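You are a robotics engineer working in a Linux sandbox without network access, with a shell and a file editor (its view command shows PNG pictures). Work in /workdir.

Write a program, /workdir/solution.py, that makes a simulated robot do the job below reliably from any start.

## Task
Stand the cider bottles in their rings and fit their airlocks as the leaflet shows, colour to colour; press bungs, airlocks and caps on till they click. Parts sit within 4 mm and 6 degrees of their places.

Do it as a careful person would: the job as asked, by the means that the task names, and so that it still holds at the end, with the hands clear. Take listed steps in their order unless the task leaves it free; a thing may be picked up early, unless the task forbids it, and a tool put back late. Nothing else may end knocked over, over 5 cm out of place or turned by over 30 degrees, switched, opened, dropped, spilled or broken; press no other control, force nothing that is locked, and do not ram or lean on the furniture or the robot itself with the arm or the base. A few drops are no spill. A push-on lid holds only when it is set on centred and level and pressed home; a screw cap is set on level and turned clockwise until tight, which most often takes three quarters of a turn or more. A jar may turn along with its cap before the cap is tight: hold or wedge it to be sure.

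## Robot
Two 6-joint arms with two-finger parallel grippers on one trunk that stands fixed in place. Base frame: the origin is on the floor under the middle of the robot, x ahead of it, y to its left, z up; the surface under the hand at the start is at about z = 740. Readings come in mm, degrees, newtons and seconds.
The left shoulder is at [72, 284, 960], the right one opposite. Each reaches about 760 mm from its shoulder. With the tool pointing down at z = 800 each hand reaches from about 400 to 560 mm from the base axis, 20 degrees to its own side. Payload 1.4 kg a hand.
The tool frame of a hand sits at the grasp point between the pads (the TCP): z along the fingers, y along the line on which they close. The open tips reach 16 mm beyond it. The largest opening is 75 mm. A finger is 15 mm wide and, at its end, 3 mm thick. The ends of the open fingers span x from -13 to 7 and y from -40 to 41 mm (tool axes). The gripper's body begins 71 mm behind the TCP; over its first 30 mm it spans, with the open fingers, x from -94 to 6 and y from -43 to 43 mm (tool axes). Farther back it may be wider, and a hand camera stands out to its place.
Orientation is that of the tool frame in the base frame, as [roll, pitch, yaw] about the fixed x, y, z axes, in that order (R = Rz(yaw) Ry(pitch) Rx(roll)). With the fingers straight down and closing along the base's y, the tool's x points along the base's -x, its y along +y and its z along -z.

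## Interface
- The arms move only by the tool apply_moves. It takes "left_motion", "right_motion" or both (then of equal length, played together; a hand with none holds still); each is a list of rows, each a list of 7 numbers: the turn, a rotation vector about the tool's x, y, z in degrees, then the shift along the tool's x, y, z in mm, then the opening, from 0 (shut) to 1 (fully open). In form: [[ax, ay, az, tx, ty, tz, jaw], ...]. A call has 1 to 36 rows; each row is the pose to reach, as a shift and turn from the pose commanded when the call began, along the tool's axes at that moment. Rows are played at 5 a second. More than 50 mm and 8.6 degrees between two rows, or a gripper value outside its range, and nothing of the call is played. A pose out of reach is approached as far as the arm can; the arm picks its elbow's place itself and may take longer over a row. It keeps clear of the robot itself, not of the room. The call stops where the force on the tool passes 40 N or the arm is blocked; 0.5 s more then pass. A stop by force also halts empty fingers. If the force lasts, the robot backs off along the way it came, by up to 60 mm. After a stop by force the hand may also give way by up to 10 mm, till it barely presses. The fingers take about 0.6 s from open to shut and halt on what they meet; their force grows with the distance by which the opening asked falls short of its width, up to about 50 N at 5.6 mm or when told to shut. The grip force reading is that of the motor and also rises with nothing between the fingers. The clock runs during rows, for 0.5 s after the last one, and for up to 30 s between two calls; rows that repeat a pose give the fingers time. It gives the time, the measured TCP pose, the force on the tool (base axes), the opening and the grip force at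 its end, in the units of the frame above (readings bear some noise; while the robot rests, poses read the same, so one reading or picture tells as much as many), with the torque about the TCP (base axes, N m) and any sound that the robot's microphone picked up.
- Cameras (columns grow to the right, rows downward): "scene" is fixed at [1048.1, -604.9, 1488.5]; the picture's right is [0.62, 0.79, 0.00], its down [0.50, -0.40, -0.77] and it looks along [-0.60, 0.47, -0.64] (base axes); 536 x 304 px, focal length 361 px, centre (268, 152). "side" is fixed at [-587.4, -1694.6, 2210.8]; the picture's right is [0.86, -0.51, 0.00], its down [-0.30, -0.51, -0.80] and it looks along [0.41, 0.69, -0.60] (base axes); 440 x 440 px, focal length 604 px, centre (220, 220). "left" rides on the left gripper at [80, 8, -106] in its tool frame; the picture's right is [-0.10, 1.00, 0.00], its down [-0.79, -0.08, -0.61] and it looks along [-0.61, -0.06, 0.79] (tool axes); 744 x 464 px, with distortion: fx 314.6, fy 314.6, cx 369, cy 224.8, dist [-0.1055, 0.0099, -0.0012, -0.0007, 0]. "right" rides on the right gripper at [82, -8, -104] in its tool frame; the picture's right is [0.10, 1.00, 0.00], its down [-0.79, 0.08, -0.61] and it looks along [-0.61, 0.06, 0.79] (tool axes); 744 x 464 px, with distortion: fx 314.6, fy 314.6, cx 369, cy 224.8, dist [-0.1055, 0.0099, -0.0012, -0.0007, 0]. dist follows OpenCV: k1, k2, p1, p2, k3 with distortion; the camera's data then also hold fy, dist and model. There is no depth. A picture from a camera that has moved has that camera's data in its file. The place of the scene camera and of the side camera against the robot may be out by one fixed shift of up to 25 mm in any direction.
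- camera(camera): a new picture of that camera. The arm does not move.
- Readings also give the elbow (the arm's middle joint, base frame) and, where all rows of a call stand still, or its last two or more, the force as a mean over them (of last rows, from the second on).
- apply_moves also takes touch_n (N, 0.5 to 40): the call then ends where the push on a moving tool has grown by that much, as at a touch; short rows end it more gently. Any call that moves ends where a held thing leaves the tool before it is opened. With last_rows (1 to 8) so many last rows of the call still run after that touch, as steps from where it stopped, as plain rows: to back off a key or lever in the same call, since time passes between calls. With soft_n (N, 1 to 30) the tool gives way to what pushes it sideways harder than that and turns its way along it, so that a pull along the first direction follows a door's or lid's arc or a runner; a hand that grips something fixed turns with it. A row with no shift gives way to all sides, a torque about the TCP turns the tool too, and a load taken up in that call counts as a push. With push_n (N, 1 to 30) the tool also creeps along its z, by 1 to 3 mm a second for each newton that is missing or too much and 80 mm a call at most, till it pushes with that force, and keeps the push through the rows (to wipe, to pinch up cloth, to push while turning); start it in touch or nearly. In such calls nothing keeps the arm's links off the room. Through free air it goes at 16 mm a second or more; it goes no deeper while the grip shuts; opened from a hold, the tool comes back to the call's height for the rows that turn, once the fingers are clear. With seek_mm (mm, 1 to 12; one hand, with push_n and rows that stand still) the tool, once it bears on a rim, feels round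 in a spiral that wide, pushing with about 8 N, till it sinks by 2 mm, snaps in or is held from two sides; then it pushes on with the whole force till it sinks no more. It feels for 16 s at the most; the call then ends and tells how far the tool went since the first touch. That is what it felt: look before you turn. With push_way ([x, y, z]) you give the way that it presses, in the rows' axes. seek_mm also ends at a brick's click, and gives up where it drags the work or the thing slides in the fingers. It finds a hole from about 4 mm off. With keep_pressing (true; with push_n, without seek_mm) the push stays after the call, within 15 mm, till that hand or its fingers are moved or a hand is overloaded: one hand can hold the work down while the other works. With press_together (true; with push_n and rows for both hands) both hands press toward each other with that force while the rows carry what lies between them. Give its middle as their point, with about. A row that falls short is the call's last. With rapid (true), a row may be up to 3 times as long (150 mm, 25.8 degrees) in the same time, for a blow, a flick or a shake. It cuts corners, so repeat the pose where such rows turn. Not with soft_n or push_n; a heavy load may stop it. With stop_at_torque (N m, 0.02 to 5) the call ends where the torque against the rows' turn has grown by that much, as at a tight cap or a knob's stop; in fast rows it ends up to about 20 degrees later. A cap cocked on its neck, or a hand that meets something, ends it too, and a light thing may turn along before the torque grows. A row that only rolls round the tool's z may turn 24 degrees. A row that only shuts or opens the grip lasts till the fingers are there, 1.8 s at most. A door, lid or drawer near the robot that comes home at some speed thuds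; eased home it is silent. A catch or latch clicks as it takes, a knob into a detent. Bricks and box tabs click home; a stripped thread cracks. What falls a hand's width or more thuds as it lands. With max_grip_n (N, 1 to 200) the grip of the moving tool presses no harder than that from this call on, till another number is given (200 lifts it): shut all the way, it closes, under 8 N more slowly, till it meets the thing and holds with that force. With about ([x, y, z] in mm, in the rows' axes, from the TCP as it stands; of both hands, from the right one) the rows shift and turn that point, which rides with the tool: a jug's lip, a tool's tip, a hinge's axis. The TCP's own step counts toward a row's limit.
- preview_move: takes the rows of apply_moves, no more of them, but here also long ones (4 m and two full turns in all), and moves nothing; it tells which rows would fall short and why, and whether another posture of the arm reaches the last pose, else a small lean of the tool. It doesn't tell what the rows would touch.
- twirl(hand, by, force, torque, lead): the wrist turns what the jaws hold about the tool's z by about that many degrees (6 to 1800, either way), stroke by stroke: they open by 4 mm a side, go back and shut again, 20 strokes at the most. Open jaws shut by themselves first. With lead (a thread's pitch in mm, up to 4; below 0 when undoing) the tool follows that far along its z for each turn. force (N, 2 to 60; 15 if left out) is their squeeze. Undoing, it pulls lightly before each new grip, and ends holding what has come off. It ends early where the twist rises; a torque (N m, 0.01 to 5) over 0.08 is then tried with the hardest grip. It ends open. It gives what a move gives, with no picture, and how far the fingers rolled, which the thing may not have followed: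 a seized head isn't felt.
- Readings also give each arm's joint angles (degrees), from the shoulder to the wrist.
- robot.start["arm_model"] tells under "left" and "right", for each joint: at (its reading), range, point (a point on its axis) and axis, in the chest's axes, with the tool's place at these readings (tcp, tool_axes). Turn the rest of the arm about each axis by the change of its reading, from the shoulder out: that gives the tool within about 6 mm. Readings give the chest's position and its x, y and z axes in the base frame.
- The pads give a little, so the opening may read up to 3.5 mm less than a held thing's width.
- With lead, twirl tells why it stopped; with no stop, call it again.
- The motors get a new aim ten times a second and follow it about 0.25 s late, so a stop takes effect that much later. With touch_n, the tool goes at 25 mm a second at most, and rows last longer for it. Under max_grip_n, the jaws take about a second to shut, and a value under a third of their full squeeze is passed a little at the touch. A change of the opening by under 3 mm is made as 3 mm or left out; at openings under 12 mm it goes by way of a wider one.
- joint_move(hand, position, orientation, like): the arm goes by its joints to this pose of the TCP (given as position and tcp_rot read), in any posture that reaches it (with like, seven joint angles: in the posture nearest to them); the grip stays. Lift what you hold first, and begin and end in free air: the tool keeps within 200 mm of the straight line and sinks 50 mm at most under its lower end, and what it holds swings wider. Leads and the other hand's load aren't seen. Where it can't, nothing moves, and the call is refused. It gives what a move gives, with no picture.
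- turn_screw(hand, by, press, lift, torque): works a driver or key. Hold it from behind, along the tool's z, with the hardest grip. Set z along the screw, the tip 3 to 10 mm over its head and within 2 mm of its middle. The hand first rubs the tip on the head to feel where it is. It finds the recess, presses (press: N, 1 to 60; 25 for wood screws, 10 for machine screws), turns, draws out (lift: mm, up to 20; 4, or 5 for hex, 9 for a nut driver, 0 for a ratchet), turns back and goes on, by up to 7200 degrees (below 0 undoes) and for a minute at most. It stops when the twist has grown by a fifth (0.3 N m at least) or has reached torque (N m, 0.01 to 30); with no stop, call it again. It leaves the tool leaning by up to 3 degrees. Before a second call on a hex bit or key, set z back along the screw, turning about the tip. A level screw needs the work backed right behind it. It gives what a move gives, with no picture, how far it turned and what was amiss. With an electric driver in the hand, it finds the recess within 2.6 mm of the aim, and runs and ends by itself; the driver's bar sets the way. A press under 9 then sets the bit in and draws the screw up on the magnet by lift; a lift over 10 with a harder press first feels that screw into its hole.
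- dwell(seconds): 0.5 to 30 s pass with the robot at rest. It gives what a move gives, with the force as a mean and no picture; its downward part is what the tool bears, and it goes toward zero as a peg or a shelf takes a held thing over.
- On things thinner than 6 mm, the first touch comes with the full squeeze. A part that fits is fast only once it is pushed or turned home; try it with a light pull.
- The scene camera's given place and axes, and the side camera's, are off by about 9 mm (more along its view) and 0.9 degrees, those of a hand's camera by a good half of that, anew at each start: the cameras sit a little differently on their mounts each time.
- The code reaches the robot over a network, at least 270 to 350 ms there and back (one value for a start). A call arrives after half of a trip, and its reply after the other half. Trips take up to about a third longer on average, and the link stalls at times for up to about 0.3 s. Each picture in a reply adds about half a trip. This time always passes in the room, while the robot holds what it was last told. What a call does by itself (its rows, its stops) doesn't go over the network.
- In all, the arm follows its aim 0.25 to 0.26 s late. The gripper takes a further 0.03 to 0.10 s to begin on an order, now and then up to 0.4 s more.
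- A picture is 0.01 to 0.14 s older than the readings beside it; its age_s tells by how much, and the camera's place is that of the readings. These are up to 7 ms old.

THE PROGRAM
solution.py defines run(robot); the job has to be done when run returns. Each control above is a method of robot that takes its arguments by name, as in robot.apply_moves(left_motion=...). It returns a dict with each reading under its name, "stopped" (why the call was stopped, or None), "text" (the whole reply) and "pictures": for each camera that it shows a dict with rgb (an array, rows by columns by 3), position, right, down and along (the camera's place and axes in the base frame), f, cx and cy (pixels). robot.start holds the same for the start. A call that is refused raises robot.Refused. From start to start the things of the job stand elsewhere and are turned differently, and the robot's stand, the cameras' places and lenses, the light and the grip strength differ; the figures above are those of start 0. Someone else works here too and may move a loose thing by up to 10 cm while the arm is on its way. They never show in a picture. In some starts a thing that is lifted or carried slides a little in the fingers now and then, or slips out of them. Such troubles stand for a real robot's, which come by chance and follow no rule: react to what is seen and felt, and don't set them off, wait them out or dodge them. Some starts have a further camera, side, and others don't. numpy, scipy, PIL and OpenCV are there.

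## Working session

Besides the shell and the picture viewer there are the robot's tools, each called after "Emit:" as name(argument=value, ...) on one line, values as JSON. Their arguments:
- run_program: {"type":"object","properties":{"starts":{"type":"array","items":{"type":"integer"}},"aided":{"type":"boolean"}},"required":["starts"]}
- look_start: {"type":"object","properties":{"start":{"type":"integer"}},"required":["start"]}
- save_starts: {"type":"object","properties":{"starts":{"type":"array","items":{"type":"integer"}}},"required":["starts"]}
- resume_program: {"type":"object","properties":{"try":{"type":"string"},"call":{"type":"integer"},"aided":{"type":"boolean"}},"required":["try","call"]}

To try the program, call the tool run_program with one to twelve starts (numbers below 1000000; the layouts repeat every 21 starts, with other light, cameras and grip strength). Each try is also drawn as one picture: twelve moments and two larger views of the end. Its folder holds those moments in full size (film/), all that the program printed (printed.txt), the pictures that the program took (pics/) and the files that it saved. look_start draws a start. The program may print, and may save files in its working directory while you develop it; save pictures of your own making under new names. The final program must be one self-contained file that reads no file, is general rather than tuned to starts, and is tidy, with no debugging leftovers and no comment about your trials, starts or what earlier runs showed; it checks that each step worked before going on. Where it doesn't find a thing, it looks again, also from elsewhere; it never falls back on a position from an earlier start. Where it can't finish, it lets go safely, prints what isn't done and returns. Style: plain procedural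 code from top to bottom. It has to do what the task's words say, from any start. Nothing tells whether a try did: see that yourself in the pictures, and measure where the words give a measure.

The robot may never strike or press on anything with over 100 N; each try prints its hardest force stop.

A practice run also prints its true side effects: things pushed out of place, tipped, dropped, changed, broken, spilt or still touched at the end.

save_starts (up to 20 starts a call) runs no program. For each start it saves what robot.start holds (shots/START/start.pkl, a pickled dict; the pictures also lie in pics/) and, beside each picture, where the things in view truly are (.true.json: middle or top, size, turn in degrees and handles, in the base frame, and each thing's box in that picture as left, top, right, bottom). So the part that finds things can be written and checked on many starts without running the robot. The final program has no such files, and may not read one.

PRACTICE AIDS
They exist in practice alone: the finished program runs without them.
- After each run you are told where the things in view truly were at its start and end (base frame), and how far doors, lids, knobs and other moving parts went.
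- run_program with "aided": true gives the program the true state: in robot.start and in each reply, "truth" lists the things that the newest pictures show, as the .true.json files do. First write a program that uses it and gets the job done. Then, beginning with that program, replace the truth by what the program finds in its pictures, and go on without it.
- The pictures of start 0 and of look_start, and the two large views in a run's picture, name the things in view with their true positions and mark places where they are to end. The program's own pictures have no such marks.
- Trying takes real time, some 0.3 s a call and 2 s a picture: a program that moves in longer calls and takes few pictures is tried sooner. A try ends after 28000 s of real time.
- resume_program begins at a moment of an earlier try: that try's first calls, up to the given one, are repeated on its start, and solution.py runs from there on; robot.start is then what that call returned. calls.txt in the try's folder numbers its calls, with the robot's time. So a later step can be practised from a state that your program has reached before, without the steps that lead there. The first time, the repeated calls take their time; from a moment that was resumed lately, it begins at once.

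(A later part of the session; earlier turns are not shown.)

```bash
cd /workdir && cat src/4_plan.py
```

```text
# ---------------------------------------------------------------- collisions

def finger_balls():
    balls = []
    for z in (14.5, 7, 0, -12, -24, -37, -52):
        r = np.interp(z, [-55, -35, -12.7, 14.5], [11.3, 8.3, 3.6, 1.5])
        back = np.interp(z, [-52, -45, -10, 14.5], [-60, -55, -26, -6.5])
        balls += [[x, r, z, r] for x in np.linspace(6 - r, back + r, 3)]
    return np.array(balls)


# The hand as balls (x, y, z, radius) in the tool frame: one finger, then palm, wrist and camera.
FINGER_BALLS = finger_balls()
HAND_BALLS = np.array([[x, y, -86, 17] for x in (-9, -33, -57, -81) for y in (-28, 0, 28)]
                      + [[-86, y, -68, 11] for y in (-32, 0, 32)] + [[-44, y, -118, 30] for y in (-15, 15)]
                      + [[-44, 0, -166, 36], [15, 0, -112, 18], [50, 0, -112, 18]]
                      + [[x, y, z, r] for x, z, r in ((88, -116, 15), (76, -102, 12)) for y in (-8, 8)])
STACK_SPARE = 4
TABLE_SLAB = Record(pose=(np.array([0, 0, TABLE - 500]), np.eye(3)), half=np.array([3e3, 3e3, 500]), spare=0)
# The robot's own platform, trunk and shoulders, with the room that it keeps from them.
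BODY = [Record(pose=(np.array(centre), np.eye(3)), half=np.array(half), spare=spare) for centre, half, spare in (
    ((0, 0, 828), (142, 412, 5), 40), ((0, 0, 1200), (40, 400), 50),
    ((60, 300, 950), (60, 120), 14), ((60, -300, 950), (60, 120), 14))]


def solids_of(thing, spare, pose=None, stack=None):
    """Boxes (three half sizes) and cylinders (two) that stand for a thing, with the room to spare round them."""
    pose = pose or thing.pose
    if thing.kind == "rack":
        return [Record(pose=compose(pose, (15 * Z, np.eye(3))), half=np.array([90, 30, 15]), spare=spare)]
    solids = []
    for k, kind in enumerate(stack or thing.stack):
        for radius, low, high in CYLINDERS[kind]:
            centre = Z * ((SEAT[kind] if k else 0) + (low + high) / 2)
            solids.append(Record(pose=compose(pose, (centre, np.eye(3))), half=np.array([radius, (high - low) / 2]),
                                 spare=spare))
    return solids


def tray_pose():
    rings = [the("ring", colour).pose[0] for colour in COLOURS]
    span = max((a - b for a in rings for b in rings), key=norm)
    return np.r_[np.mean(rings, axis=0)[:2], TABLE], turn(Z * heading(span))


def scene(*without):
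    """Everything else that an arm could hit; to get at a part that is hemmed in, it may nudge light things."""
    solids, nudge = [TABLE_SLAB], max((thing.nudge for thing in without), default=0)
    if all(the("ring", colour).pose for colour in COLOURS):
        solids += [Record(pose=tray_pose(), half=np.array(half), spare=0) for half in ([150, 47, 20], [176, 10, 6])]
    if world.leaflet:
        solids.append(Record(pose=world.leaflet[0], half=world.leaflet[1], spare=0))
    for thing in world.things:
        if thing.pose and not thing.holder and thing not in without:
            solids += solids_of(thing, {"bottle": STACK_SPARE, "ring": 0}.get(thing.kind, -nudge))
    return solids


def gaps(points, radii, solids, enough=70):
    """Distance of each ball from the nearest solid."""
    flat, radii = points.reshape(-1, 3), np.broadcast_to(radii, points.shape[:-1]).ravel()
    nearest = np.full(len(flat), float(enough))
    for solid in solids:
        (centre, R), size = solid.pose, norm(solid.half) + solid.spare
        near = np.flatnonzero(flat[:, 2] - radii < centre[2] + size + nearest)
        near = near[norm(flat[near] - centre) - radii[near] < size + nearest[near]]
        local = np.abs((flat[near] - centre) @ R)
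        beyond = (np.c_[norm(local[:, :2]), local[:, 2]] if len(solid.half) == 2 else local) - solid.half
        distance = norm(np.maximum(beyond, 0)) + np.minimum(beyond.max(1), 0) - radii[near] - solid.spare
        nearest[near] = np.minimum(nearest[near], distance)
    return nearest.reshape(points.shape[:-1])


def balls_of(kind, pose):
    """Balls that fill a round thing."""
    balls = []
    for radius, low, high in CYLINDERS[kind]:
        r = min(radius, (high - low) / 2, 12)
        hoop = (radius - r) * level(np.arange(0, 360, 45.0 if radius > r else 360.0))
        balls += [np.r_[pose[0] + pose[1] @ (point + Z * h), r]
                  for h in np.linspace(low + r, high - r, int((high - low) / 30) + 2) for point in hoop]
    return np.array(balls)


def joints_for(arm, p, R):
    """About the joint readings at which the tool truly has these poses."""
    shift, back = invert(foot_error(arm))
    return inverse(arm, shift + p @ back.T, back @ R) - joint_error(arm, HOME)


def freedom(q):
    """Degrees to the nearest joint limit."""
    return np.minimum(q - LIMITS[0], LIMITS[1] - q).min(-1)


def clearance(arm, p, R, width, solids, load=None):
    """Least distance of arm, hand and load from the solids at each tool pose; very low out of reach."""
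    q = joints_for(arm, p, R)
    room, fine = np.full(len(p), -99.0), freedom(q) > -1.5
    if fine.any():
        p, R, q, width = p[fine], R[fine], q[fine], np.broadcast_to(width, fine.shape)[fine]
        balls = np.vstack([FINGER_BALLS, FINGER_BALLS * [1, -1, 1, 1], HAND_BALLS] + ([] if load is None else [load]))
        sides = np.sign(balls[:, 1]) * (np.arange(len(balls)) < 2 * len(FINGER_BALLS))
        centres = balls[:, :3] + (width[:, None] * sides / 2)[..., None] * Y
        ahead = level(q[:, 0])
        pitch = q[:, 1:4].sum(1)[:, None]
        upper, last, out = (np.sin(a) * ahead + np.cos(a) * Z for a in np.radians([q[:, 1:2], pitch, pitch - 90]))
        elbow = arm.base + LINKS[0, 0] * ahead + LINKS[1, 2] * upper
        wrist = p - R @ LINKS[5] - LINKS[3, 2] * last
        motor = wrist + 70 * last + 60 * out
        links = [motor, elbow - 100 * upper, wrist + 37 * last, *np.linspace(elbow, wrist, 7)]
        hand = p[:, None] + centres @ R.transpose(0, 2, 1)
        least = gaps(np.hstack([hand, np.stack(links, 1)]), np.r_[balls[:, 3], 46, [40] * 9], solids).min(1)
        close = norm(hand[..., :2].mean(1) * [1, 0.45]) < 380
        least[close] -= 99 * (gaps(hand[close], balls[:, 3], BODY, 1).min(1) < 0)
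        room[fine] = least
    return room


# ---------------------------------------------------------------- paths

# A hand's place: heading, distance and height from its shoulder's axis, azimuth against that heading, tilt and bank.
PLACE_SCALE = np.array([7, 1, 1, 3, 4, 3.0])


def place_of(arm, pose):
    p, R = pose
    yaw, azimuth, bank = heading(p - arm.base), heading(R[:, 1]) - 90, np.degrees(np.arcsin(R[2, 1]))
    tilt = np.degrees(np.arctan2(R[:, 2] @ level(azimuth), -R[:, 0] @ level(azimuth)))
    return np.array([yaw, norm((p - arm.base)[:2]), p[2], wrap(azimuth - yaw), tilt, bank])


def poses_at(arm, places):
    yaw, distance, height, swing, tilt, bank = np.moveaxis(places, -1, 0)
    p = arm.base * [1, 1, 0] + level(yaw) * distance[..., None] + Z * height[..., None]
    return p, aimed(yaw + swing, tilt, bank)


def own_side(arm, yaw, distance, height, swing, tilt):
    """A place whose angles count outward from the robot's middle."""
    return np.array([arm.side * yaw, distance, height, arm.side * swing, tilt, 0.0])


def parking(arm):
    return own_side(arm, 35, 250, 1100, 0, 28)


def detours(place, upright):
    """A place itself, then places above and behind it, some with the hand turned straight ahead."""
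    shifts = np.c_[block((0, -12, 12), (0, -50, -110, -180, -250), (0, 50, 110, 170, 230, 290)), np.zeros((90, 3))]
    turns = [(0, place[4])] if upright else [(0, 22), (0, 45), (place[3] * 0.7, 40)]
    return np.vstack([place + shifts] + [(place + shifts) * [1, 1, 1, 0, 0, 0] + [0, 0, 0, *t, 0] for t in turns])


def find_path(arm, start, goal, width, solids, load=None, upright=False, margins=(40, 22, 10)):
    """Places along a short way from start to goal that keeps well clear of everything; None if there is none."""
    solids = solids + [Record(pose=TABLE_SLAB.pose, half=TABLE_SLAB.half, spare=15)]
    ends = np.array([start, goal])
    end_room = clearance(arm, *poses_at(arm, ends), width, solids, load)
    if end_room[1] < -25:
        return None

    def room_along(a, b):
        """The least room on the way, apart from what has to be put up with near the ends."""
        steps = a + np.linspace(0, 1, int(norm((b - a) * PLACE_SCALE) / 14) + 3)[1:, None] * (b - a)
        away = norm((steps[:, None] - ends) * PLACE_SCALE)
        excused = np.where(away < 30, end_room, np.maximum(end_room, 0) + 0.2 * away).min(1) - 1.5
        room = clearance(arm, *poses_at(arm, steps), width, solids, load)
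        return np.min(room, where=room < excused, initial=70)

    if room_along(start, goal) > 40:
        return ends
    vias = [detours(end, upright) for end in ends]
    rooms = [np.r_[70, clearance(arm, *poses_at(arm, via[1:]), width, solids, load)] for via in vias]
    known = [np.arange(len(via)) == 0 for via in vias]
    first, last = (norm((via - via[0]) * PLACE_SCALE) + 50 * ~at_end for via, at_end in zip(vias, known))
    lengths = first[:, None] + last + norm((vias[0][:, None] - vias[1]) * PLACE_SCALE)
    order = np.transpose(np.unravel_index(np.argsort(lengths, axis=None), lengths.shape))
    for margin in margins:
        tries = skip = 0
        for pair in order[(rooms[0][order[:, 0]] > margin) & (rooms[1][order[:, 1]] > margin)]:
            for via, room, done, k in zip(vias, rooms, known, pair):
                if not done[k] and min(rooms[0][pair[0]], rooms[1][pair[1]]) > margin:
                    room[k], done[k] = room_along(via[0], via[k]), True
            if min(rooms[0][pair[0]], rooms[1][pair[1]]) > margin and (skip := skip - 1) < 0:
                if room_along(vias[0][pair[0]], vias[1][pair[1]]) > margin:
                    return [start] + [via[k] for via, k in zip(vias, pair) if k] + [goal]
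                tries += 1
                skip = tries ** 2 // 100
    return None


# ---------------------------------------------------------------- grasps

# Where each kind is held: height on its axis, how far beyond the TCP that point lies, and the squeeze (N).
HOLD = {"bottle": (131.5, 4, 40), "bung": (20.5, 10, 14), "airlock": (42, 4, 22), "float": (33, 9, 14),
        "cap": (11, 10, 12)}
GIRTH = {"bottle": 34, "bung": 34, "airlock": 34, "float": 22, "cap": 40}
UPSIDE_DOWN = {"bung": (4, 23), "airlock": (42, 34), "float": (11, 22)}       # height and girth at which to take it
BELLY = (62, 66)                                                              # the same for a bottle that lies
MOUTH = {"bottle": 21, "bung": 145, "airlock": 159, "float": 225, "cap": 225}  # where a foot enters, over the tray
RELEASE = dict(SEAT, float=206)                                               # where that foot is let go
PRESS = {"bung": (26, 19), "airlock": (60, 54), "cap": (14, 22)}                # height pressed at, and the opening
PRESS_GAP = {"bung": 18, "airlock": 42, "cap": 18}                            # where the hand looks first, above that
LEAN = {"bottle": 0.3, "bung": 1.5, "airlock": 3, "float": 1, "cap": 1.5}     # how far a part may lean when set on
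HOVER, STANDOFF = 14, 65                                                      # over a mouth, and back from a grasp
HOOK = 13                                                                     # a cap's lean as it is hooked on
EASY = 8                                                                      # the highest cost of an easy grasp
BOTTLE_WEIGHT, TOWING_PUSH = 4.3, 3.5


def way_back(R, kind=None):
    """The direction in which a hand draws back from a grasp; from a bottle, so that the label stays in view."""
    return unit(0.55 * R[..., 0] + 0.15 * Z - R[..., 2] if kind == "bottle" else Z - R[..., 2])


def upright_tilt(axis):
    """The tool's tilt at which this direction of the tool frame points up."""
    return np.degrees(np.arctan2(-axis[..., 0], -axis[..., 2]))


def ground_frame(pose):
    """A level frame at a thing's foot, turned with it if it lies."""
    return pose[0], np.eye(3) if is_standing(pose) else turn(Z * heading(-pose[1][:, 2]))


def grasp_choices(kind, pose, towards, awkward):
    """Columns of: azimuth, tilt, bank, skew of the jaws, height on the thing's axis, girth there, mm short of it."""
    height, girth, tilts = HOLD[kind][0], GIRTH[kind], np.r_[-32:36:4, 36:57:2.0]
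    if is_standing(pose):
        if pose[1][2, 2] < 0:
            (height, girth), tilts = UPSIDE_DOWN[kind], tilts[(tilts <= -16) | (tilts >= 42)]
        azimuths, holds = towards + np.arange(-110, 111, 10.0), [(height, girth)]
        shorts = girth * np.array([0, 0.17, 0.26][:2 + awkward])
        banks, skews = [0], [0]
    else:
        azimuths = heading(-pose[1][:, 2]) + np.array([0, 180])
        holds = [BELLY if kind == "bottle" else (height, girth)]
        banks, skews, shorts = [0], [0], [0]
        if awkward and kind == "airlock":
            holds += [(56, girth), (72, girth), (21, 17), (15, 17)]
        if awkward:
            banks, skews = [0, -10, 10, -20, 20, -28, 28], [0, -15, 15, -30, 30, -42, 42]
    grid = np.meshgrid(azimuths, tilts, banks, skews, np.arange(len(holds)), shorts)
    azimuth, tilt, bank, skew, hold, short = (a.ravel() for a in grid)
    return np.vstack([azimuth + skew, tilt, bank, skew, np.array(holds).T[:, hold], short])


def grasps(arm, thing, pose, solids, awkward=False):
    """The ways to take a thing that are in reach and clear, the best first."""
    kind, towards = thing.kind, heading(pose[0] - arm.base)
    azimuth, tilt, bank, skew, height, girth, short = choices = grasp_choices(kind, pose, towards, awkward)
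    R = aimed(azimuth, tilt, bank)
    depth = np.minimum(HOLD[kind][1] + np.abs(bank) / 3.5, 11)
    point = pose[0] + pose[1][:, 2] * height[:, None]
    p = point - R[..., 2] * depth[:, None] - level(azimuth) * short[:, None]
    q = joints_for(arm, p, R)
    keep = (freedom(q) > 2 - awkward) & ((short == 0) | (norm((p - arm.base)[:, :2]) > 560))
    own, above = solids_of(thing, 0, pose), [solid for solid in solids if solid is not TABLE_SLAB]
    if skew.any():
        foot = CYLINDERS[kind][0][0]
        for at, radius in ((foot, foot), (LENGTH[kind] - RADIUS[kind], RADIUS[kind])):
            squared = point + level(heading(pose[1][:, 2]) + skew) * (at - height)[:, None]
            keep &= gaps(squared, radius, above) > gaps(pose[0] + pose[1][:, 2] * at, radius, above, 0) - 5
        keep &= (np.abs(skew) <= 15) | (height == 56) | (girth < GIRTH[kind])
    p, R, point, q = p[keep], R[keep], point[keep], q[keep]
    azimuth, tilt, bank, skew, height, girth, short = choices[:, keep]
    found, low = [], p
    for extra in (20, 9):
        width = np.minimum(girth / np.cos(np.radians(skew)) + 15 * np.abs(np.tan(np.radians(skew))) + extra, 75)
        shut = np.where(skew == 0, girth + 8, width)
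        over_table = clearance(arm, low, R, width, [TABLE_SLAB])
        lift = np.clip(1.5 - over_table, 0, 3.5 * (awkward and not is_standing(pose)))
        p = low + Z * lift[:, None]
        fine = (over_table + lift > 1) & (clearance(arm, p, R, shut, own) > 0.5)
        if awkward and kind == "airlock":
            fine &= (girth == GIRTH[kind]) | (clearance(arm, p, R, girth, own[-1:]) > 0)
        room = np.where(fine, 70.0, -99.0)
        for back in (0, 15, 35, STANDOFF):
            ok = room > 1
            way = p[ok] + back * way_back(R[ok], kind)
            room[ok] = np.minimum(room[ok], clearance(arm, way, R[ok], width[ok], above) - back / 15)
        cost = np.abs(wrap(azimuth - towards)) / 60 + np.abs(tilt - (34 if kind == "bottle" else 15)) / 20
        cost += 12 / np.clip(room, 1, 14) + (extra < 20) + 6 / freedom(q) + np.maximum(33 - q[:, 2], 0) / 5
        cost += short / 2 + lift + (bank / 12) ** 2 + (skew / 18) ** 2 + 2 * (girth < GIRTH[kind]) + (height == 15)
        cost += np.random.default_rng(thing.failures).uniform(-1, 1, len(cost)) * min(thing.failures, 3) / 2
        for k in np.flatnonzero(room > 1):
            square = compose(invert((p[k], R[k])), (point[k], turn(Z * skew[k])))
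            found.append(Record(arm=arm, width=width[k], girth=girth[k], cost=cost[k],
                                tool=compose(invert(ground_frame(pose)), (p[k], R[k])),
                                held=compose(square, (pose[0] - point[k], pose[1]))))
    return sorted(found, key=lambda grasp: grasp.cost)


def holding(held, foot, R):
    """Tool pose(s) that put a held thing's foot here."""
    return foot - R @ held[0], R


def fitting(arm, kind, held, base, solids, spare=6):
    """The best (cost, tool rotation) with which to fit a held thing to the stack at base; None if there is none."""
    tilt = upright_tilt(held[1][:, 2])
    if not spare - 28 < tilt < 92 - 2 * spare:
        return None
    swing, best_tilt = np.arange(-60, 61, 10.0), 66 if tilt > 58 else 34 if kind == "bottle" else min(tilt, 30)
    azimuth = heading(base - arm.base) + swing
    low, R = holding(held, base + Z * RELEASE[kind], aimed(azimuth, tilt))
    high = low + Z * (MOUTH[kind] + HOVER + 4 - RELEASE[kind])
    room = np.minimum(clearance(arm, low, R, GIRTH[kind] + 20, solids),
                      clearance(arm, high - 30 * level(azimuth), R, GIRTH[kind], solids, balls_of(kind, held)))
    if kind == "cap":
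        hooked = holding(held, base + Z * MOUTH[kind], aimed(azimuth, tilt + HOOK))
        room = np.minimum(room, clearance(arm, *hooked, GIRTH[kind] + 20, solids))
    slack = freedom(joints_for(arm, high, R))
    cost = np.abs(swing) / 40 + 20 / np.clip(room, 1, 25) + 10 / np.maximum(slack, 1) + abs(tilt - best_tilt) / 13
    cost[(room < spare / 2) | (slack < spare)] = np.inf
    return (cost.min(), R[cost.argmin()]) if np.isfinite(cost.min()) else None


def direct_grasps(thing, pose, base, here, there):
    """The grasps with which one hand can take a thing and fit it, or stand it up, among the solids here and there."""
    found = []
    for arm in world.arms:
        fits = {}
        for grasp in grasps(arm, thing, pose, here) if norm((base - arm.base)[:2]) < 640 else []:
            key = round(upright_tilt(grasp.held[1][:, 2]))
            if grasp.cost > EASY:
                break
            if is_fallen_bottle(thing, pose):
                fits[key] = (10, None) if 0 < key < 71 else None
            elif key not in fits:
                fits[key] = fitting(arm, thing.kind, grasp.held, base, there)
            if fits[key]:
                grasp.cost += fits[key][0]
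                found.append(grasp)
    return sorted(found, key=lambda grasp: grasp.cost)


def first_open(thing, options, solids):
    """The first of these grasps to which there is a way from afar."""
    shut = []
    for grasp in options:
        p, R = compose(ground_frame(thing.pose), grasp.tool)
        if len(shut) < 10 and not any(arm is grasp.arm and norm(angles(R @ other.T)) < 14 for arm, other in shut):
            goal = place_of(grasp.arm, (p + STANDOFF * way_back(R, thing.kind), R))
            if find_path(grasp.arm, parking(grasp.arm), goal, grasp.width, solids) is not None:
                return grasp
            shut.append((grasp.arm, R))
    return None


def any_grasps(thing, solids):
    """The grasps of either hand, with awkward ones if need be; the best first."""
    found = []
    for awkward in (False, True):
        found += [grasp for arm in world.arms for grasp in grasps(arm, thing, thing.pose, solids, awkward)]
        if any(grasp.cost < EASY for grasp in found):
            break
    return sorted(found, key=lambda grasp: grasp.cost)


def any_grasp(thing, solids):
    return first_open(thing, any_grasps(thing, solids), solids)


def towing(thing, solids):
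    """The arm, tool pose and pull with which shut fingers can drag a low part from beyond reach; None if they can't."""
    arm, middle, radius = nearest_arm(thing.pose[0]), middle_of(thing), RADIUS[thing.kind]
    outward = heading(middle - arm.base)
    if middle[2] > TABLE + 20 or norm((middle - arm.base)[:2]) < 620:
        return None
    R = np.array([aimed(outward + swing, tilt) @ turn(Z * roll)
                  for swing in (0, -10, 10) for tilt in range(40, 69, 2) for roll in range(-90, 91, 15)])
    pulls = [-length * level(outward + swing) for length in (50, 70, 90) for swing in (0, 25, -25, 50, -50)]
    pulls = [pull for pull in pulls if gaps(np.linspace(middle, middle + pull, 8), radius, solids[1:]).min() > 10]
    pulls = [pull for pull in pulls if any(
        grasp.cost < EASY for grasp in grasps(arm, thing, moved(thing.pose, np.r_[pull, 0 * X]), solids))]
    for beyond in (radius + 6, radius + 3, 8):
        for pull in pulls:
            p = middle + Z * (middle[2] - TABLE) - unit(pull) * beyond - R[..., 2] * 14
            slack = freedom(joints_for(arm, p + 10 * Z, R))
            room = np.min([clearance(arm, p + share * pull, R, 0, solids) for share in (0, 0.5, 1)], axis=0)
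            best = np.minimum(room, slack).argmax()
            if min(room[best], slack[best]) > 2.5:
                return arm, (p[best], R[best]), pull
    return None


def pressing(kind, base, solids, handy):
    """The arm, tool pose and opening with which best to press a part home."""
    height, width = PRESS[kind]
    swing, tilt = (a.ravel() for a in np.meshgrid(np.arange(-40, 41, 10.0), np.arange(4, 45, 2.0)))
    options = []
    for arm in world.arms:
        R = aimed(heading(base - arm.base) + swing, tilt)
        p = base + Z * (SEAT[kind] + height) - R @ ([0, 0, 4] if kind == "airlock" else [4, 0, 14.6])
        slack = freedom(joints_for(arm, p + Z * PRESS_GAP[kind], R))
        room = clearance(arm, p, R, width, solids)
        cost = np.abs(swing) / 20 + tilt / 10 + (arm is not handy)
        cost += 20 / np.clip(room, 1, 25) + 8 / np.maximum(slack, 1)
        options += [(cost[k], arm, (p[k], R[k])) for k in np.flatnonzero((room > 4) & (slack > 4))]
    if not options:
        raise Setback("no room to press it")
    return min(options, key=lambda option: option[0])[1:] + (width,)


def nearest_arm(point):
    return min(world.arms, key=lambda arm: norm(point - arm.base))


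def vantages(point, azimuth, distances):
    """Arms and tool poses with a clear, close view of a point, looking about along this azimuth; the best first."""
    swing, tilt, back = (a.ravel() for a in np.meshgrid(np.arange(-110, 111, 10.0), (10, 25, 40), distances))
    solids, options = scene(), []
    for arm in world.arms:
        looking = heading(point - arm.base) + swing
        R = aimed(looking, tilt)
        p = point - R[..., 2] * back[:, None]
        sight = gaps(np.linspace(p + R @ arm.mount[0], point, 12)[:9], 0, solids[1:]).min(0)
        cost = np.abs(wrap(looking - azimuth)) / 25 + np.abs(swing) / 80 + np.abs(tilt - 25) / 20 + back / 100
        cost += 3 * (sight < 8) + arm.parked
        fine = (clearance(arm, p, R, 75, solids) > 22) & (freedom(joints_for(arm, p, R)) > 6)
        options += [(cost[k], arm, (p[k], R[k])) for k in np.flatnonzero(fine)]
    return [option[1:] for option in sorted(options, key=lambda option: option[0])]


def table_grid():
    """Points on the part of the table over which the things are spread."""
    centre, R = tray_pose()
    spread = (np.array([middle_of(thing) for thing in world.things if thing.pose]) - centre) @ R
    xs, ys = (np.linspace(low, high, int((high - low) / 24) + 2) for low, high in zip(spread.min(0)[:2], spread.max(0)))
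    return centre + block(xs, ys, (0,)) @ R.T


def ways_to_rest(thing):
    """The ways to set a held thing down: its lean once it rests, and the tool's tilt, which may fall short of that."""
    kind, upright, ways = thing.kind, upright_tilt(thing.pose[1][:, 2]), []
    fallen = [sign * lean for lean in FALLEN.get(kind, ())[:1] for sign in (1, -1)] + [180] * (kind in UPSIDE_DOWN)
    steepest = 66 if kind == "bottle" else 50
    for lean in fallen + [0] * (kind != "airlock"):
        tilt = wrap(upright + lean)
        slack = 10 if kind == "bottle" else 26 if kind == "cap" or lean % 180 else 4
        near = np.clip(tilt, -26, steepest)
        near = tilt + np.clip(near - tilt, -slack, slack) if abs(near - tilt) > 3 else tilt
        if -34 < near < steepest + 7:
            effort = {0: 0, 180: 20}.get(lean, {"airlock": 0, "bottle": 20}.get(kind, 4))
            ways.append((lean, near, abs(near - tilt) / 8 + effort))
    return ways


def resting_place(arm, thing, base, later, keep_clear=None):
    """Where to put a held thing so that it is easy to fit: its poses on release and at rest, the tool's rotation."""
    kind, here, width, load = thing.kind, scene(), min(arm.width + 20, 75), balls_of(thing.kind, thing.pose)
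    room = gaps(world.table + 20 * Z, 0, [solid for solid in here + later if solid is not TABLE_SLAB], 120)
    spots, room = world.table[room > 50], room[room > 50]
    shared = np.max([norm((spots - other.base)[:, :2]) for other in world.arms], axis=0) < 500
    k, swing = (a.ravel() for a in np.meshgrid(np.arange(len(spots)), np.arange(-100, 101, 20.0)))
    azimuth, outward = heading(spots[k] - arm.base) + swing, (spots[k] - nearest_arm(base).base) * [1, 1, 0]
    tries = []
    for lean, tilt, effort in ways_to_rest(thing):
        held_lean = tilt - upright_tilt(thing.pose[1][:, 2])
        forth, _, up = resting(kind, 0 * X, 0, held_lean)[0]
        R = aimed(azimuth, tilt)
        p = holding(thing.pose, spots[k] + forth * level(azimuth) + up * Z, R)[0]
        cost = effort + np.abs(swing) / 80 + 150 / room[k] + shared[k] + np.abs(norm(outward) - 350) / 60
        cost += 8 / np.clip(freedom(joints_for(arm, p, R)), 0.1, 20)
        if lean % 180:
            cost += 3 * np.maximum(0.3 + np.sign(lean) * (level(azimuth) * unit(outward)).sum(1), 0)
        cost += np.random.default_rng(thing.failures).uniform(0, 1, len(cost)) * min(thing.failures, 3) / 3
        if keep_clear:
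            cost += 9 * (norm((spots[k] - middle_of(keep_clear))[:, :2]) < 230)
        order = np.argsort(cost)[:600]
        fine = clearance(arm, p[order], R[order], width, [TABLE_SLAB]) > 0
        for lift in (25, 60):
            fine &= clearance(arm, p[order] + Z * lift, R[order], width, here, load) > 18
        tries += [(cost[j], *(resting(kind, spots[k[j]], azimuth[j], a) for a in (held_lean, lean)), R[j])
                  for j in order[fine][:60:4]]
    if not tries:
        raise Setback("no free place to put it down")
    rated = []
    for cost, released, pose, R in sorted(tries, key=lambda t: t[0]):
        onward = direct_grasps(thing, pose, base, here + later, later)
        rated.append((cost / 2 + (onward[0].cost if onward else 50), released, pose, R))
        if sum(rating[0] < 50 for rating in rated) >= 4:
            break
    return min(rated, key=lambda rating: rating[0])[1:]
```

```bash
cd /workdir && cat src/3_find.py
```

```text
# ---------------------------------------------------------------- finding things

# For each kind: the height of the middle of its colour, and the least area of it (mm2) worth a try.
PATCH = {"ring": (15, 1500), "bottle": (50, 900), "bung": (18, 450), "cap": (10, 550), "airlock": (17, 600),
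         "float": (30, 150), "rack": (25, 4000)}
LIKELY, PLAIN, SURE = 0.2, 0.35, 0.8  # support for a pose: from a glimpse, from a plain view, from several


def in_workspace(kind, point):
    """Whether a thing of the job may be at this point: within reach, near the others, and before the leaflet."""
    if world.table is not None and norm((world.table - point)[:, :2]).min() > (280 if kind == "bottle" else 170):
        return False
    if world.leaflet:
        (centre, R), half = world.leaflet
        depth, across, _ = (point - centre) @ R
        if depth > -half[0] and abs(across) < half[1] * 1.3:
            return False
    reach = min(norm((point - arm.base)[:2]) for arm in world.arms)
    return reach < 790 and (point[0] > 130 or abs(point[1]) > 450)


def paleness(view):
    """How much bluer than its surroundings each pixel is: white things stand out from wood."""
    if "white" not in view.tints:
        blue = view.rgb[..., 2]
        view.tints["white"] = packed(blue / (cv2.medianBlur(blue.copy(), 61) + 8.0) - 1)
    return unpacked(view.tints["white"])


def seeds(view, thing, explained):
    """Middles of the patches of a thing's colour that no known thing explains."""
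    tint = paleness(view) if thing.colour == "white" else unpacked(view.tints[thing.colour])
    faintest = {"white": 0.04, "yellow": 0.085}.get(thing.colour, 0.17)
    mask = (tint > faintest) & (explained == 0) & (view.behind_hand == 0)
    mask = cv2.morphologyEx(mask.astype(np.uint8), cv2.MORPH_OPEN, np.ones((2, 2) if thing.kind == "ring" else (3, 3)))
    height, area = PATCH[thing.kind]
    height += TRAY if thing.kind == "ring" else TABLE
    found = []
    for contour in cv2.findContours(mask, cv2.RETR_EXTERNAL, cv2.CHAIN_APPROX_NONE)[0]:
        if len(contour) < 12:
            continue
        corner = contour[:, 0].min(0) - 1
        patch = np.zeros(contour[:, 0].max(0)[::-1] - corner[::-1] + 2, np.uint8)
        cv2.fillPoly(patch, [contour - corner], 1)
        middle = np.argwhere(patch).mean(0)[::-1] + corner
        centre = cast(view, middle, height)[0]
        scale = view.lens["f"] / norm(centre - view.camera[0])
        size = patch.sum() / scale ** 2
        smallest = area * (0.25 if thing.kind in ("bung", "cap") else 0.7)
        if size < smallest or (thing.colour == "white" and size > 4000) or not in_workspace(thing.kind, centre):
            continue
        found.append(centre)
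        if size > 3 * area and thing.kind in ("bung", "cap", "airlock", "float"):
            depth = cv2.distanceTransform(patch, cv2.DIST_L2, 3)
            for _ in range(4):
                _, deepest, _, at = cv2.minMaxLoc(depth)
                point = cast(view, at + corner, height)[0]
                if deepest > 0.4 * RADIUS[thing.kind] * scale and norm(point - centre) > 14:
                    found.append(point)
                cv2.circle(depth, at, int(28 * scale), 0, -1)
    return found


def resting_spread(kind):
    """How exactly a thing rests in its usual way: shifts (mm) and turns (degrees); airlocks may lie on other parts."""
    return {"rack": [200, 200, 0.5, 0.2, 0.2, 30], "airlock": [200, 200, 3, 6, 6, 30]}.get(
        kind, [200, 200, 0.4, 0.3, 0.3, 0])


def resting_poses(thing, seed, eye):
    """Poses, with their spread, in which a thing seen here may rest; once work has begun it may have fallen."""
    kind, ground = thing.kind, np.r_[seed[:2], TRAY if thing.kind == "ring" else TABLE]
    begun, leans = world.table is not None, [0] * (kind != "airlock")
    if kind == "rack":
        return [(resting(kind, ground, yaw, 0), resting_spread(kind)) for yaw in range(0, 180, 12)]
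    leans += [180] * (begun and kind in UPSIDE_DOWN)
    poses = [(resting(kind, ground, 0, lean), resting_spread("cap")) for lean in leans]
    for lean in FALLEN.get(kind, ()) if begun or kind == "airlock" else ():
        low = ground + (seed - eye) * [1, 1, 0] * (TABLE + RADIUS[kind] - seed[2]) / (seed - eye)[2]
        off_centre = {"airlock": 11, "bottle": -17}.get(kind, 0)
        spread = resting_spread(kind) if kind == "airlock" else [200, 200, 0.8, 2.5, 2.5, 30]
        poses += [(resting(kind, low + level(yaw) * off_centre, yaw, lean), spread) for yaw in range(0, 360, 24)]
    return poses


def is_clear(thing, pose):
    """No other loose thing is known to be at this very place."""
    return all(other is thing or not other.pose or other.holder or other.kind == "ring"
               or norm(middle_of(other) - middle_of(thing, pose)) > (32 if other.kind == "bottle" else 16)
               for other in world.things)


def middle_of(thing, pose=None):
    p, R = pose or thing.pose
    return p + R[:, 2] * LENGTH.get(thing.kind, 30) / 2


def on_axis(thing, height):
    return thing.pose[0] + thing.pose[1][:, 2] * height


def is_fallen_bottle(thing, pose):
    return thing.kind == "bottle" and not is_standing(pose)


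def remember():
    return world.cov.copy(), [arm.errors.copy() for arm in world.arms], [thing.pose for thing in world.things]


def restore(memory):
    world.cov = memory[0].copy()
    for arm, errors in zip(world.arms, memory[1]):
        arm.errors = errors.copy()
    for thing, pose in zip(world.things, memory[2]):
        thing.pose = pose


def candidates(view, thing, near=None):
    """Poses in which a thing would explain an unexplained patch of its colour, the best first."""
    explained = np.zeros_like(view.behind_hand)
    for other in world.things:
        if other.pose and other is not thing and not other.holder:
            paint_thing(explained, view, other)
    tries, found, memory = [], [], remember()
    for seed in seeds(view, thing, cv2.dilate(explained, np.ones((3, 3)))):
        if near is None or norm((seed - near)[:2]) < 150:
            reach = 20 * view.lens["f"] / norm(seed - view.camera[0])
            lines = [(outline(view, thing, pose), pose, sigma)
                     for pose, sigma in resting_poses(thing, seed, view.camera[0])]
            ranked = [(best_shift(view, thing.colour, line, reach)[1], pose, sigma, reach)
                      for line, pose, sigma in lines if line.share > 0.35 and len(line.points) >= 10]
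            tries += sorted(ranked, key=lambda t: -t[0])[:5]
    for _, pose, sigma, reach in sorted(tries, key=lambda t: -t[0])[:10]:
        assume(thing, pose, sigma)
        match = fit(view, thing, reach)
        if (match and match.score > 0.65 and match.line.share > 0.35 and match.surprise < 4
                and is_clear(thing, match.pose) and looks_right(view, thing, match)
                and (thing.colour != "white" or shines_white(view, thing, match))):
            found.append((match, pose, sigma))
        restore(memory)
    return sorted(found, key=lambda f: -f[0].score * f[0].line.share - 0.05 * f[1][1][2, 2])


def track(view, thing):
    """Match a known thing where it is expected."""
    match = fit(view, thing)
    if match and match.score > 0.5 and match.count >= 10 and match.surprise < 4.5 and (
            thing.holder or len(thing.stack) > 1 or looks_right(view, thing, match)):
        absorb(view, match)
        return match


def study(view):
    """Update all things that a picture shows, and note their matches."""
    let_play(view.arm, view.q)
    place_camera(view)
    mark_hidden(view)
    for thing in world.things:
        thing.seen = track(view, thing) if thing.pose and thing.holder in (None, view.arm) else None


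def support(thing, views):
    """How strongly these pictures speak for the thing's pose (above 0) or against it."""
    total = 0.0
    for view in views:
        place_camera(view)
        share = outline(view, thing, thing.pose).share
        if share > 0.3:
            match = track(view, thing)
            total += share * ((match.score ** 2 if match else 0) - 0.3)
    return total


def locate(thing, views, near=None, least=LIKELY):
    """Find a thing afresh: of all poses that some picture suggests, take the one that most pictures bear out."""
    thing.pose = thing.holder = None
    for view in views:
        place_camera(view)
        mark_hidden(view)
    memory, tried, best = remember(), [], (least, None, None)
    for view in views:
        place_camera(view)
        for match, pose, sigma in candidates(view, thing, near):
            if all(norm(match.pose[0] - p) > 5 for p in tried):
                tried.append(match.pose[0])
                assume(thing, pose, sigma)
                absorb(view, match)
                total = match.line.share * (match.score ** 2 - 0.3)
                total += support(thing, [other for other in views if other is not view])
                best = max(best, (total * (1 + 0.1 * pose[1][2, 2]), remember(), match), key=lambda b: b[0])
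                restore(memory)
                place_camera(view)
        if best[0] > 4:
            break
    restore(best[1] or memory)
    thing.ends_known = True
    if best[2] and world.table is not None and (thing.kind == "float" or is_fallen_bottle(thing, thing.pose)):
        thing.ends_known = any(track(view, thing) and ends_agree(view, thing, thing.pose) > 0 for view in views)
    return best[2]


def locate_missing(views, least):
    for thing in world.things:
        if not thing.pose:
            locate(thing, views, least=least)


def refit(view, thing, poses, sigma, least, allowed=lambda pose: True):
    """Fit a thing from each of these poses and keep the best match, if its score is good enough."""
    memory, best = remember(), (least, None, None)
    for pose in poses:
        assume(thing, pose, sigma, thing.holder)
        match = fit(view, thing)
        if (match and match.score > best[0] and match.surprise < 4 and allowed(match.pose)
                and looks_right(view, thing, match)):
            absorb(view, match)
            best = match.score, remember(), match
        restore(memory)
        place_camera(view)
    restore(best[1] or memory)
    place_camera(view)
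    return best[2]


def swung(pose, pivot, lean):
    """A pose turned by this rotation vector about a point."""
    return pivot + turn(lean) @ (pose[0] - pivot), turn(lean) @ pose[1]


def find_askew(view, thing):
    """Find a part that has come to sit askew on its stack."""
    pivot = on_axis(thing, min(LENGTH[thing.kind] / 2, 13))
    leans = [0 * X, *(22 * level(np.arange(0, 360, 60.0)))]
    return refit(view, thing, [moved(swung(thing.pose, pivot, lean), np.r_[4 * Z, 0 * X]) for lean in leans],
                 [5, 5, 4, 10, 10, 0], 0.7)


def find_slid(view, thing):
    """Find a held part that has slid or swung in the fingers."""
    def facing(pose):
        return np.sign(pose[1][:, 2] @ (view.camera[0] - middle_of(thing, pose)))

    # A squat part has the same outline from above and from below: take it that the same end faces the camera.
    end, squat = facing(pose_in(view, thing)), thing.kind in ("bung", "cap")
    poses = [moved(swung(thing.pose, HOLD[thing.kind][1] * Z, Y * lean), np.r_[thing.pose[1][:, 2] * slide, 0 * X])
             for lean, slide in ((0, 0), (-15, 0), (15, 0), (-30, 0), (30, 0), (0, -9), (0, 9))]
    return refit(view, thing, poses, [4, 1, 4, 3, 8, 3], thing.seen.score + 0.12 if thing.seen else 0.6,
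                 lambda pose: not squat or facing(pose) == end)


def find_better(view, thing):
    """Find a pose of a loose part that suits the picture clearly better than its present match."""
    memory, ends_known = remember(), thing.ends_known
    match = locate(thing, [view], middle_of(thing))
    if match and match.score > thing.seen.score + 0.12:
        return match
    restore(memory)
    thing.ends_known = ends_known
    place_camera(view)
    mark_hidden(view)
    return None


def shows_float(view, bottle):
    """Whether the white top of a float shows in a stack's cup."""
    top = on_axis(bottle, SEAT["float"] + LENGTH["float"])
    away = unit((top - view.camera[0]) * [1, 1, 0])
    rgb = sample(view.rgb, project(view, top + 4 * away + lathe((0, 2), (0, 4))))
    return (rgb.min(1) / (rgb.max(1) + 1) > 0.72).mean() > 0.5


def find_leaflet(views):
    """The standing leaflet as a leaning box (pose, half sizes), from its bottom edge; None if no picture shows it."""
    edges = []
    for view in views:
        place_camera(view)
        pale = (paleness(view) > 0.07) & (view.behind_hand == 0) & (view.owner == 0)
        pale = cv2.morphologyEx(pale.astype(np.uint8), cv2.MORPH_OPEN, np.ones((2, 2)))
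        for contour in cv2.findContours(pale, cv2.RETR_EXTERNAL, cv2.CHAIN_APPROX_SIMPLE)[0]:
            corners = cast(view, cv2.approxPolyDP(cv2.convexHull(contour), 4, True), TABLE)
            for a, b in zip(corners, np.roll(corners, 1, 0)):
                middle, back = (a + b) / 2, unit(np.cross(Z, b - a))
                back *= np.sign(back @ middle)
                faces_robot = back @ unit(middle * [1, 1, 0]) > 0.8 and 550 < norm(middle[:2]) < 950
                if 150 < norm(a - b) < 460 and faces_robot and ((corners - middle) @ back).max() > 100:
                    edges.append((a, b, back))
    if not edges:
        return None
    ends = np.array([edge[:2] for edge in edges])
    on_line = [np.abs((ends - a) @ back).max(1) < 10 for a, _, back in edges]
    best = int(np.argmax([norm(ends[on, 0] - ends[on, 1]).sum() for on in on_line]))
    R = turn(Z * heading(edges[best][2])) @ turn(Y * 18)
    across = (ends[on_line[best]] - edges[best][0]) @ R[:, 1]
    centre = edges[best][0] + R @ [50, (across.min() + across.max()) / 2, 140]
    return (centre, R), np.array([50, max(np.ptp(across) / 2, 210), 160])


def map_table(views):
    """Calibrate both arms on their survey pictures and find all things in them."""
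    for arm in world.arms:
        calibrate_on_fingers(arm, [view for view in views if view.arm is arm])
    blank = world.cov.copy()
    plain = [thing for thing in world.things if thing.kind in ("bung", "cap")]
    for view in views:
        study(view)
        for thing in plain:
            for match, pose, sigma in [] if thing.pose else candidates(view, thing)[:1]:
                if match.score > 0.85 and match.line.share > 0.9:
                    assume(thing, pose, sigma)
                    absorb(view, match)
    for thing in world.things:
        if thing.pose is None or support(thing, views) < 1:
            locate(thing, views, least=SURE)
    world.cov = blank
    for thing in world.things:
        if thing.pose:
            assume(thing, thing.pose, np.minimum(resting_spread(thing.kind), 4))
    for view in views:
        study(view)
    world.leaflet = find_leaflet(views)
```

```bash
cd /workdir && cat src/5_move.py; cat stress_float.py; cat mk.sh
```

```text
# ---------------------------------------------------------------- moving

def ask(control, **arguments):
    """Call one of the robot's controls and count the clicks heard."""
    reply = control(**arguments)
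    world.clicks += "snap" in str(reply.get("heard"))
    return reply


def tool_pose(arm):
    return true_pose(arm, read_joints(arm))


def readings_for(arm, pose):
    q = inverse(arm, *compose(invert(foot_error(arm)), pose))
    return q - joint_error(arm, q)


def bearing(arm, q, point):
    """How far the soft joints must be commanded beyond q to push down with 1 N at this point."""
    return -COMPLIANCE * np.degrees(jacobian(arm, q, point)[2]) / 1000


def command_for(arm, pose):
    q = readings_for(arm, pose)
    return q + arm.trim - arm.burden * bearing(arm, q, pose[0])


def within_limits(q):
    """Joint angles that come near q, the shoulder and wrist making up for an elbow that can't straighten."""
    excess = max(LIMITS[0, 2] + 0.3 - q[2], 0)
    return np.clip(q + excess * np.array([0, -0.49, 1, -0.51, 0, 0]), LIMITS[0] + 0.3, LIMITS[1] - 0.3)


def take_up_rest(arm):
    """Count the next rows from where the arm has come to rest."""
    arm.trim = np.zeros(6)
    arm.command = command_for(arm, tool_pose(arm))


def halted(arm, reason):
    if arm.load and "left the tool" in reason:
        lose_load(arm)
        reason = "it slipped from the fingers"
    take_up_rest(arm)
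    raise Setback(reason)


def play(arm, commands, **options):
    """Send joint commands as rows; a call that is stopped or falls short is a setback."""
    rows, last = [], arm.command
    for q in map(within_limits, commands):
        p, R = compose(invert(forward(arm, last)), forward(arm, q))
        count = int(max(norm(p) / 44, norm(angles(R)) / 7.6, np.abs(q - last).max() / 10)) + 1
        rows += [last + (q - last) * (k + 1) / count for k in range(count)]
        last = q
    for k in range(0, len(rows), 36):
        origin = invert(forward(arm, arm.command))
        steps = [compose(origin, forward(arm, q)) for q in rows[k:k + 36]]
        motion = [[*angles(R).tolist(), *p.tolist(), arm.jaw] for p, R in steps]
        reply = ask(world.robot.apply_moves, **{arm.name + "_motion": motion}, **options)
        take_readings(reply)
        arm.command, arm.parked = rows[k:k + 36][-1], False
        if reply["stopped"] or "out of reach" in reply["text"]:
            halted(arm, reply["stopped"] or "out of reach")


def eased(count):
    return (1 - np.cos(np.pi * np.arange(1, count + 1) / count)) / 2


def glide(arm, pose, step=10):
    """Go straight to a true pose, so many mm a row; a stretched arm gets longer to come to rest."""
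    start = tool_pose(arm)
    twist = np.r_[pose[0] - start[0], angles(pose[1] @ start[1].T)]
    count = int(max(norm(twist[:3]) / step, norm(twist[3:]) / 4)) + 2
    commands = [command_for(arm, moved(start, twist * share)) for share in eased(count)]
    play(arm, commands + commands[-1:] * (2 if commands[-1][2] < 36 else 0))


def settle(arm, pose, tolerance, tries=3):
    """Work off what the soft joints fall short of a true pose; its height counts half."""
    for _ in range(tries):
        if norm((tool_pose(arm)[0] - pose[0]) * [1, 1, 0.5]) < tolerance:
            break
        arm.trim = arm.trim + 0.7 * (within_limits(readings_for(arm, pose)) - read_joints(arm))
        arm.trim /= max(np.abs(arm.trim).max() / 4, 1)
        play(arm, [command_for(arm, pose)])


def room_at(arm, pose, width, *ignored):
    return clearance(arm, pose[0][None], pose[1][None], width, scene(*ignored))[0]


def way_to(arm, pose):
    load = arm.load and balls_of(arm.load.kind, arm.load.pose)
    return find_path(arm, place_of(arm, tool_pose(arm)), place_of(arm, pose), arm.width, scene(), load, arm.burden > 0)


def travel(arm, pose):
    """Go to a true pose round all that is in the way, the other arm having made room."""
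    for other in world.arms:
        if other is not arm and not other.parked and not other.load:
            park(other)
    path = way_to(arm, pose)
    if path is None and not arm.load and not arm.parked:
        park(arm)
        path = way_to(arm, pose)
    if path is None:
        raise Setback("no free way")
    follow(arm, path)


def follow(arm, path):
    arm.trim = np.zeros(6)
    for a, b in zip(path, path[1:]):
        p, R = poses_at(arm, np.linspace(a, b, 10))
        rows = max(norm(np.diff(p, axis=0)).sum() / 24, sum(norm(angles(A.T @ B)) for A, B in zip(R, R[1:])) / 4.5)
        places = a + eased(int(rows * (1.4 if arm.burden else 1)) + 3)[:, None] * (b - a)
        play(arm, [command_for(arm, pose) for pose in zip(*poses_at(arm, places))])
        if norm(tool_pose(arm)[0] - p[-1]) > 20:
            halted(arm, "the arm is off its course")


def park(arm):
    """Take an arm up and out of the way."""
    start, goal = place_of(arm, tool_pose(arm)), parking(arm)
    path = find_path(arm, start, goal, arm.width, scene(), margins=(40, 22, 10, 0, -15))
    follow(arm, [start, start + [0, -20, 60, 0, 0, 0], goal] if path is None else path)
    arm.parked = True


def set_jaws(arm, width, **options):
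    arm.jaw = float(np.clip(width / 75, 0, 1))
    play(arm, [arm.command] * 3, **options)


# ---------------------------------------------------------------- looking

# Places from which a hand surveys the table: heading, distance, height, swing and tilt.
SURVEY = [(45, 260, 1040, 0, 11), (0, 260, 1040, 0, 11), (-45, 280, 1040, 0, 12), (-40, 420, 1060, 0, 27),
          (-10, 420, 1060, 0, 27), (22, 400, 1060, 0, 25), (0, 380, 1040, -50, 30), (-20, 380, 1040, 50, 30)]
MORE_SURVEY = [(85, 280, 1040, 0, 12), (55, 420, 1060, 0, 27), (70, 380, 1040, 50, 30), (25, 530, 1010, 0, 37),
               (0, 530, 1010, 0, 37), (-25, 530, 1010, 0, 37), (-20, 220, 1040, 0, 10)]


def snapshot(arm):
    return make_view(arm, ask(world.robot.camera, camera=arm.name)["pictures"][arm.name])


def stations(places, arms):
    return [(arm, poses_at(arm, own_side(arm, *place))) for arm in arms for place in places]


def views_from(posts):
    """Pictures from those of these arms and tool poses that can be reached."""
    views = []
    for arm, pose in posts:
        if room_at(arm, pose, 75) > 15 and way_to(arm, pose) is not None:
            arm.jaw = 1.0
            travel(arm, pose)
            views.append(snapshot(arm))
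    return views


def survey():
    """Map the table with both hand cameras."""
    views = []
    for arm in sorted(world.arms, key=lambda arm: arm.side * arm.reading[0][1]):
        views.append(snapshot(arm))
        park(arm)
    views += views_from(stations(SURVEY, world.arms))
    map_table(views)
    for arm in world.arms[::-1]:
        if not all(thing.pose for thing in world.things):
            more = views_from(stations(MORE_SURVEY, [arm]))
            for view in more:
                study(view)
            views = more + views
            locate_missing(views, SURE)
    locate_missing(views, LIKELY)
    if not all(the("ring", colour).pose for colour in COLOURS):
        raise Setback("the three rings are not found")
    world.table = table_grid()


def search(thing):
    """Look for a thing: first from close to where it was last seen, then from all round."""
    thing.lost, posts, views = False, stations(SURVEY + MORE_SURVEY, world.arms), []
    if thing.last_seen is not None:
        spot = np.r_[thing.last_seen[:2], TABLE + LENGTH[thing.kind]]
        posts.sort(key=lambda post: norm(post[1][0] + 250 * post[1][1][:, 2] - spot))
        outward = heading(spot - nearest_arm(spot).base)
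        posts[:0] = [post for swing in (0, 70, -70) for post in vantages(spot, outward + swing, (130, 200))[:1]]
    for post in posts:
        for view in views_from([post]):
            study(view)
            views.insert(0, view)
            if len(views) in (2, 3, 5, 8, 12, 18) and locate(thing, views, least=SURE):
                return
    if not locate(thing, views):
        raise Setback("not found")


def forget(thing):
    if thing.pose:
        thing.last_seen = tool_pose(thing.holder)[0] if thing.holder else middle_of(thing)
    thing.pose = thing.holder = thing.seat = None
    thing.lost, thing.laid_ready = True, False


def look(arm, *wanted):
    """Take a picture and follow all things in it, also those that have moved; try harder for the wanted ones."""
    view = snapshot(arm)
    study(view)
    for thing in world.things:
        loose = not (thing.holder or thing.seat or thing.kind == "ring")
        if thing.pose and thing.holder in (None, arm) and not thing.seen:
            memory = remember()
            if thing in wanted:
                loosen(thing, [6, 1.5, 6, 5, 15, 5] if thing.holder else
                       [6, 6, 0, 0, 0, 0] if is_standing(thing.pose) else [6, 6, 2, 4, 4, 15])
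                thing.seen = track(view, thing)
            if not thing.seen:
                restore(memory)
                if loose and outline(view, thing, thing.pose).share > 0.6:
                    thing.seen = locate(thing, [view], middle_of(thing), LIKELY if thing in wanted else PLAIN)
                if not thing.seen:
                    restore(memory)
                place_camera(view)
                mark_hidden(view)
        if loose and thing in wanted and thing.seen and thing.seen.score < 0.75:
            thing.seen = find_better(view, thing) or thing.seen
    if arm.load and not (arm.load.seen and arm.load.seen.score > 0.72):
        arm.load.seen = find_slid(view, arm.load) or arm.load.seen
    return view


def look_at(point, azimuth, *wanted):
    """Look at a point from close by, about along this azimuth."""
    for arm, pose in vantages(point, azimuth, (70, 130))[:12]:
        if way_to(arm, pose) is not None:
            arm.jaw = 1.0
            travel(arm, pose)
            return look(arm, *wanted)
    raise Setback("no place to look from")


def inspect(thing):
    """Tell a thing's ends apart: look along a float, or across a fallen bottle, till a picture leaves no doubt."""
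    thing.ends_known, axis = True, turn(Z * 90 * (thing.kind == "bottle")) @ thing.pose[1][:, 2]
    middle = on_axis(thing, 55 if thing.kind == "bottle" else LENGTH["float"] / 2)
    outward = middle - nearest_arm(middle).base
    azimuth = heading(outward if is_standing(thing.pose) else axis * np.sign(axis @ outward))
    for swing in (0, 25, -25, 180):
        view = look_at(middle, azimuth + swing, thing)
        thing.ends_known, reverse = True, swung(thing.pose, middle, 180 * thing.pose[1][:, 1])
        if not thing.seen and not refit(view, thing, [reverse], [4, 4, 0.8, 1, 1, 5 * (not is_standing(reverse))], 0.6):
            return forget(thing)
        if ends_agree(view, thing, thing.pose) > 0:
            return
# ======== practice only: topple each float once
_dropped = set(); _rng = np.random.default_rng(1)
_pick0 = pick
def pick(thing, grasp):
    _pick0(thing, grasp)
    if thing.kind == "float" and thing.slot not in _dropped:
        _dropped.add(thing.slot); arm = grasp.arm; p, R = tool_pose(arm); tilt = place_of(arm, (p, R))[4]
        for _ in range(30):
            goal = (p + 25 * Z, turn(Z * _rng.uniform(-50, 50)) @ R @ turn(Y * _rng.choice([-38, 38])))
            if room_at(arm, goal, 40) > 12 and freedom(joints_for(arm, goal[0][None], goal[1][None]))[0] > 5: break
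        else: return
        _say("STRESS drop"); glide(arm, (p + 25 * Z, R)); glide(arm, goal); arm.load = None
        try: set_jaws(arm, 40); set_jaws(arm, 0)
        finally: arm.load = thing
        check_load(arm)
_CAP[:] = [1400, 24]
#!/bin/bash
cd /workdir; cat src/[0-9]_*.py > solution.py; [ "$1" = final ] || cat dev.py "$@" >> solution.py; python -c "import ast;ast.parse(open('solution.py').read())"
```

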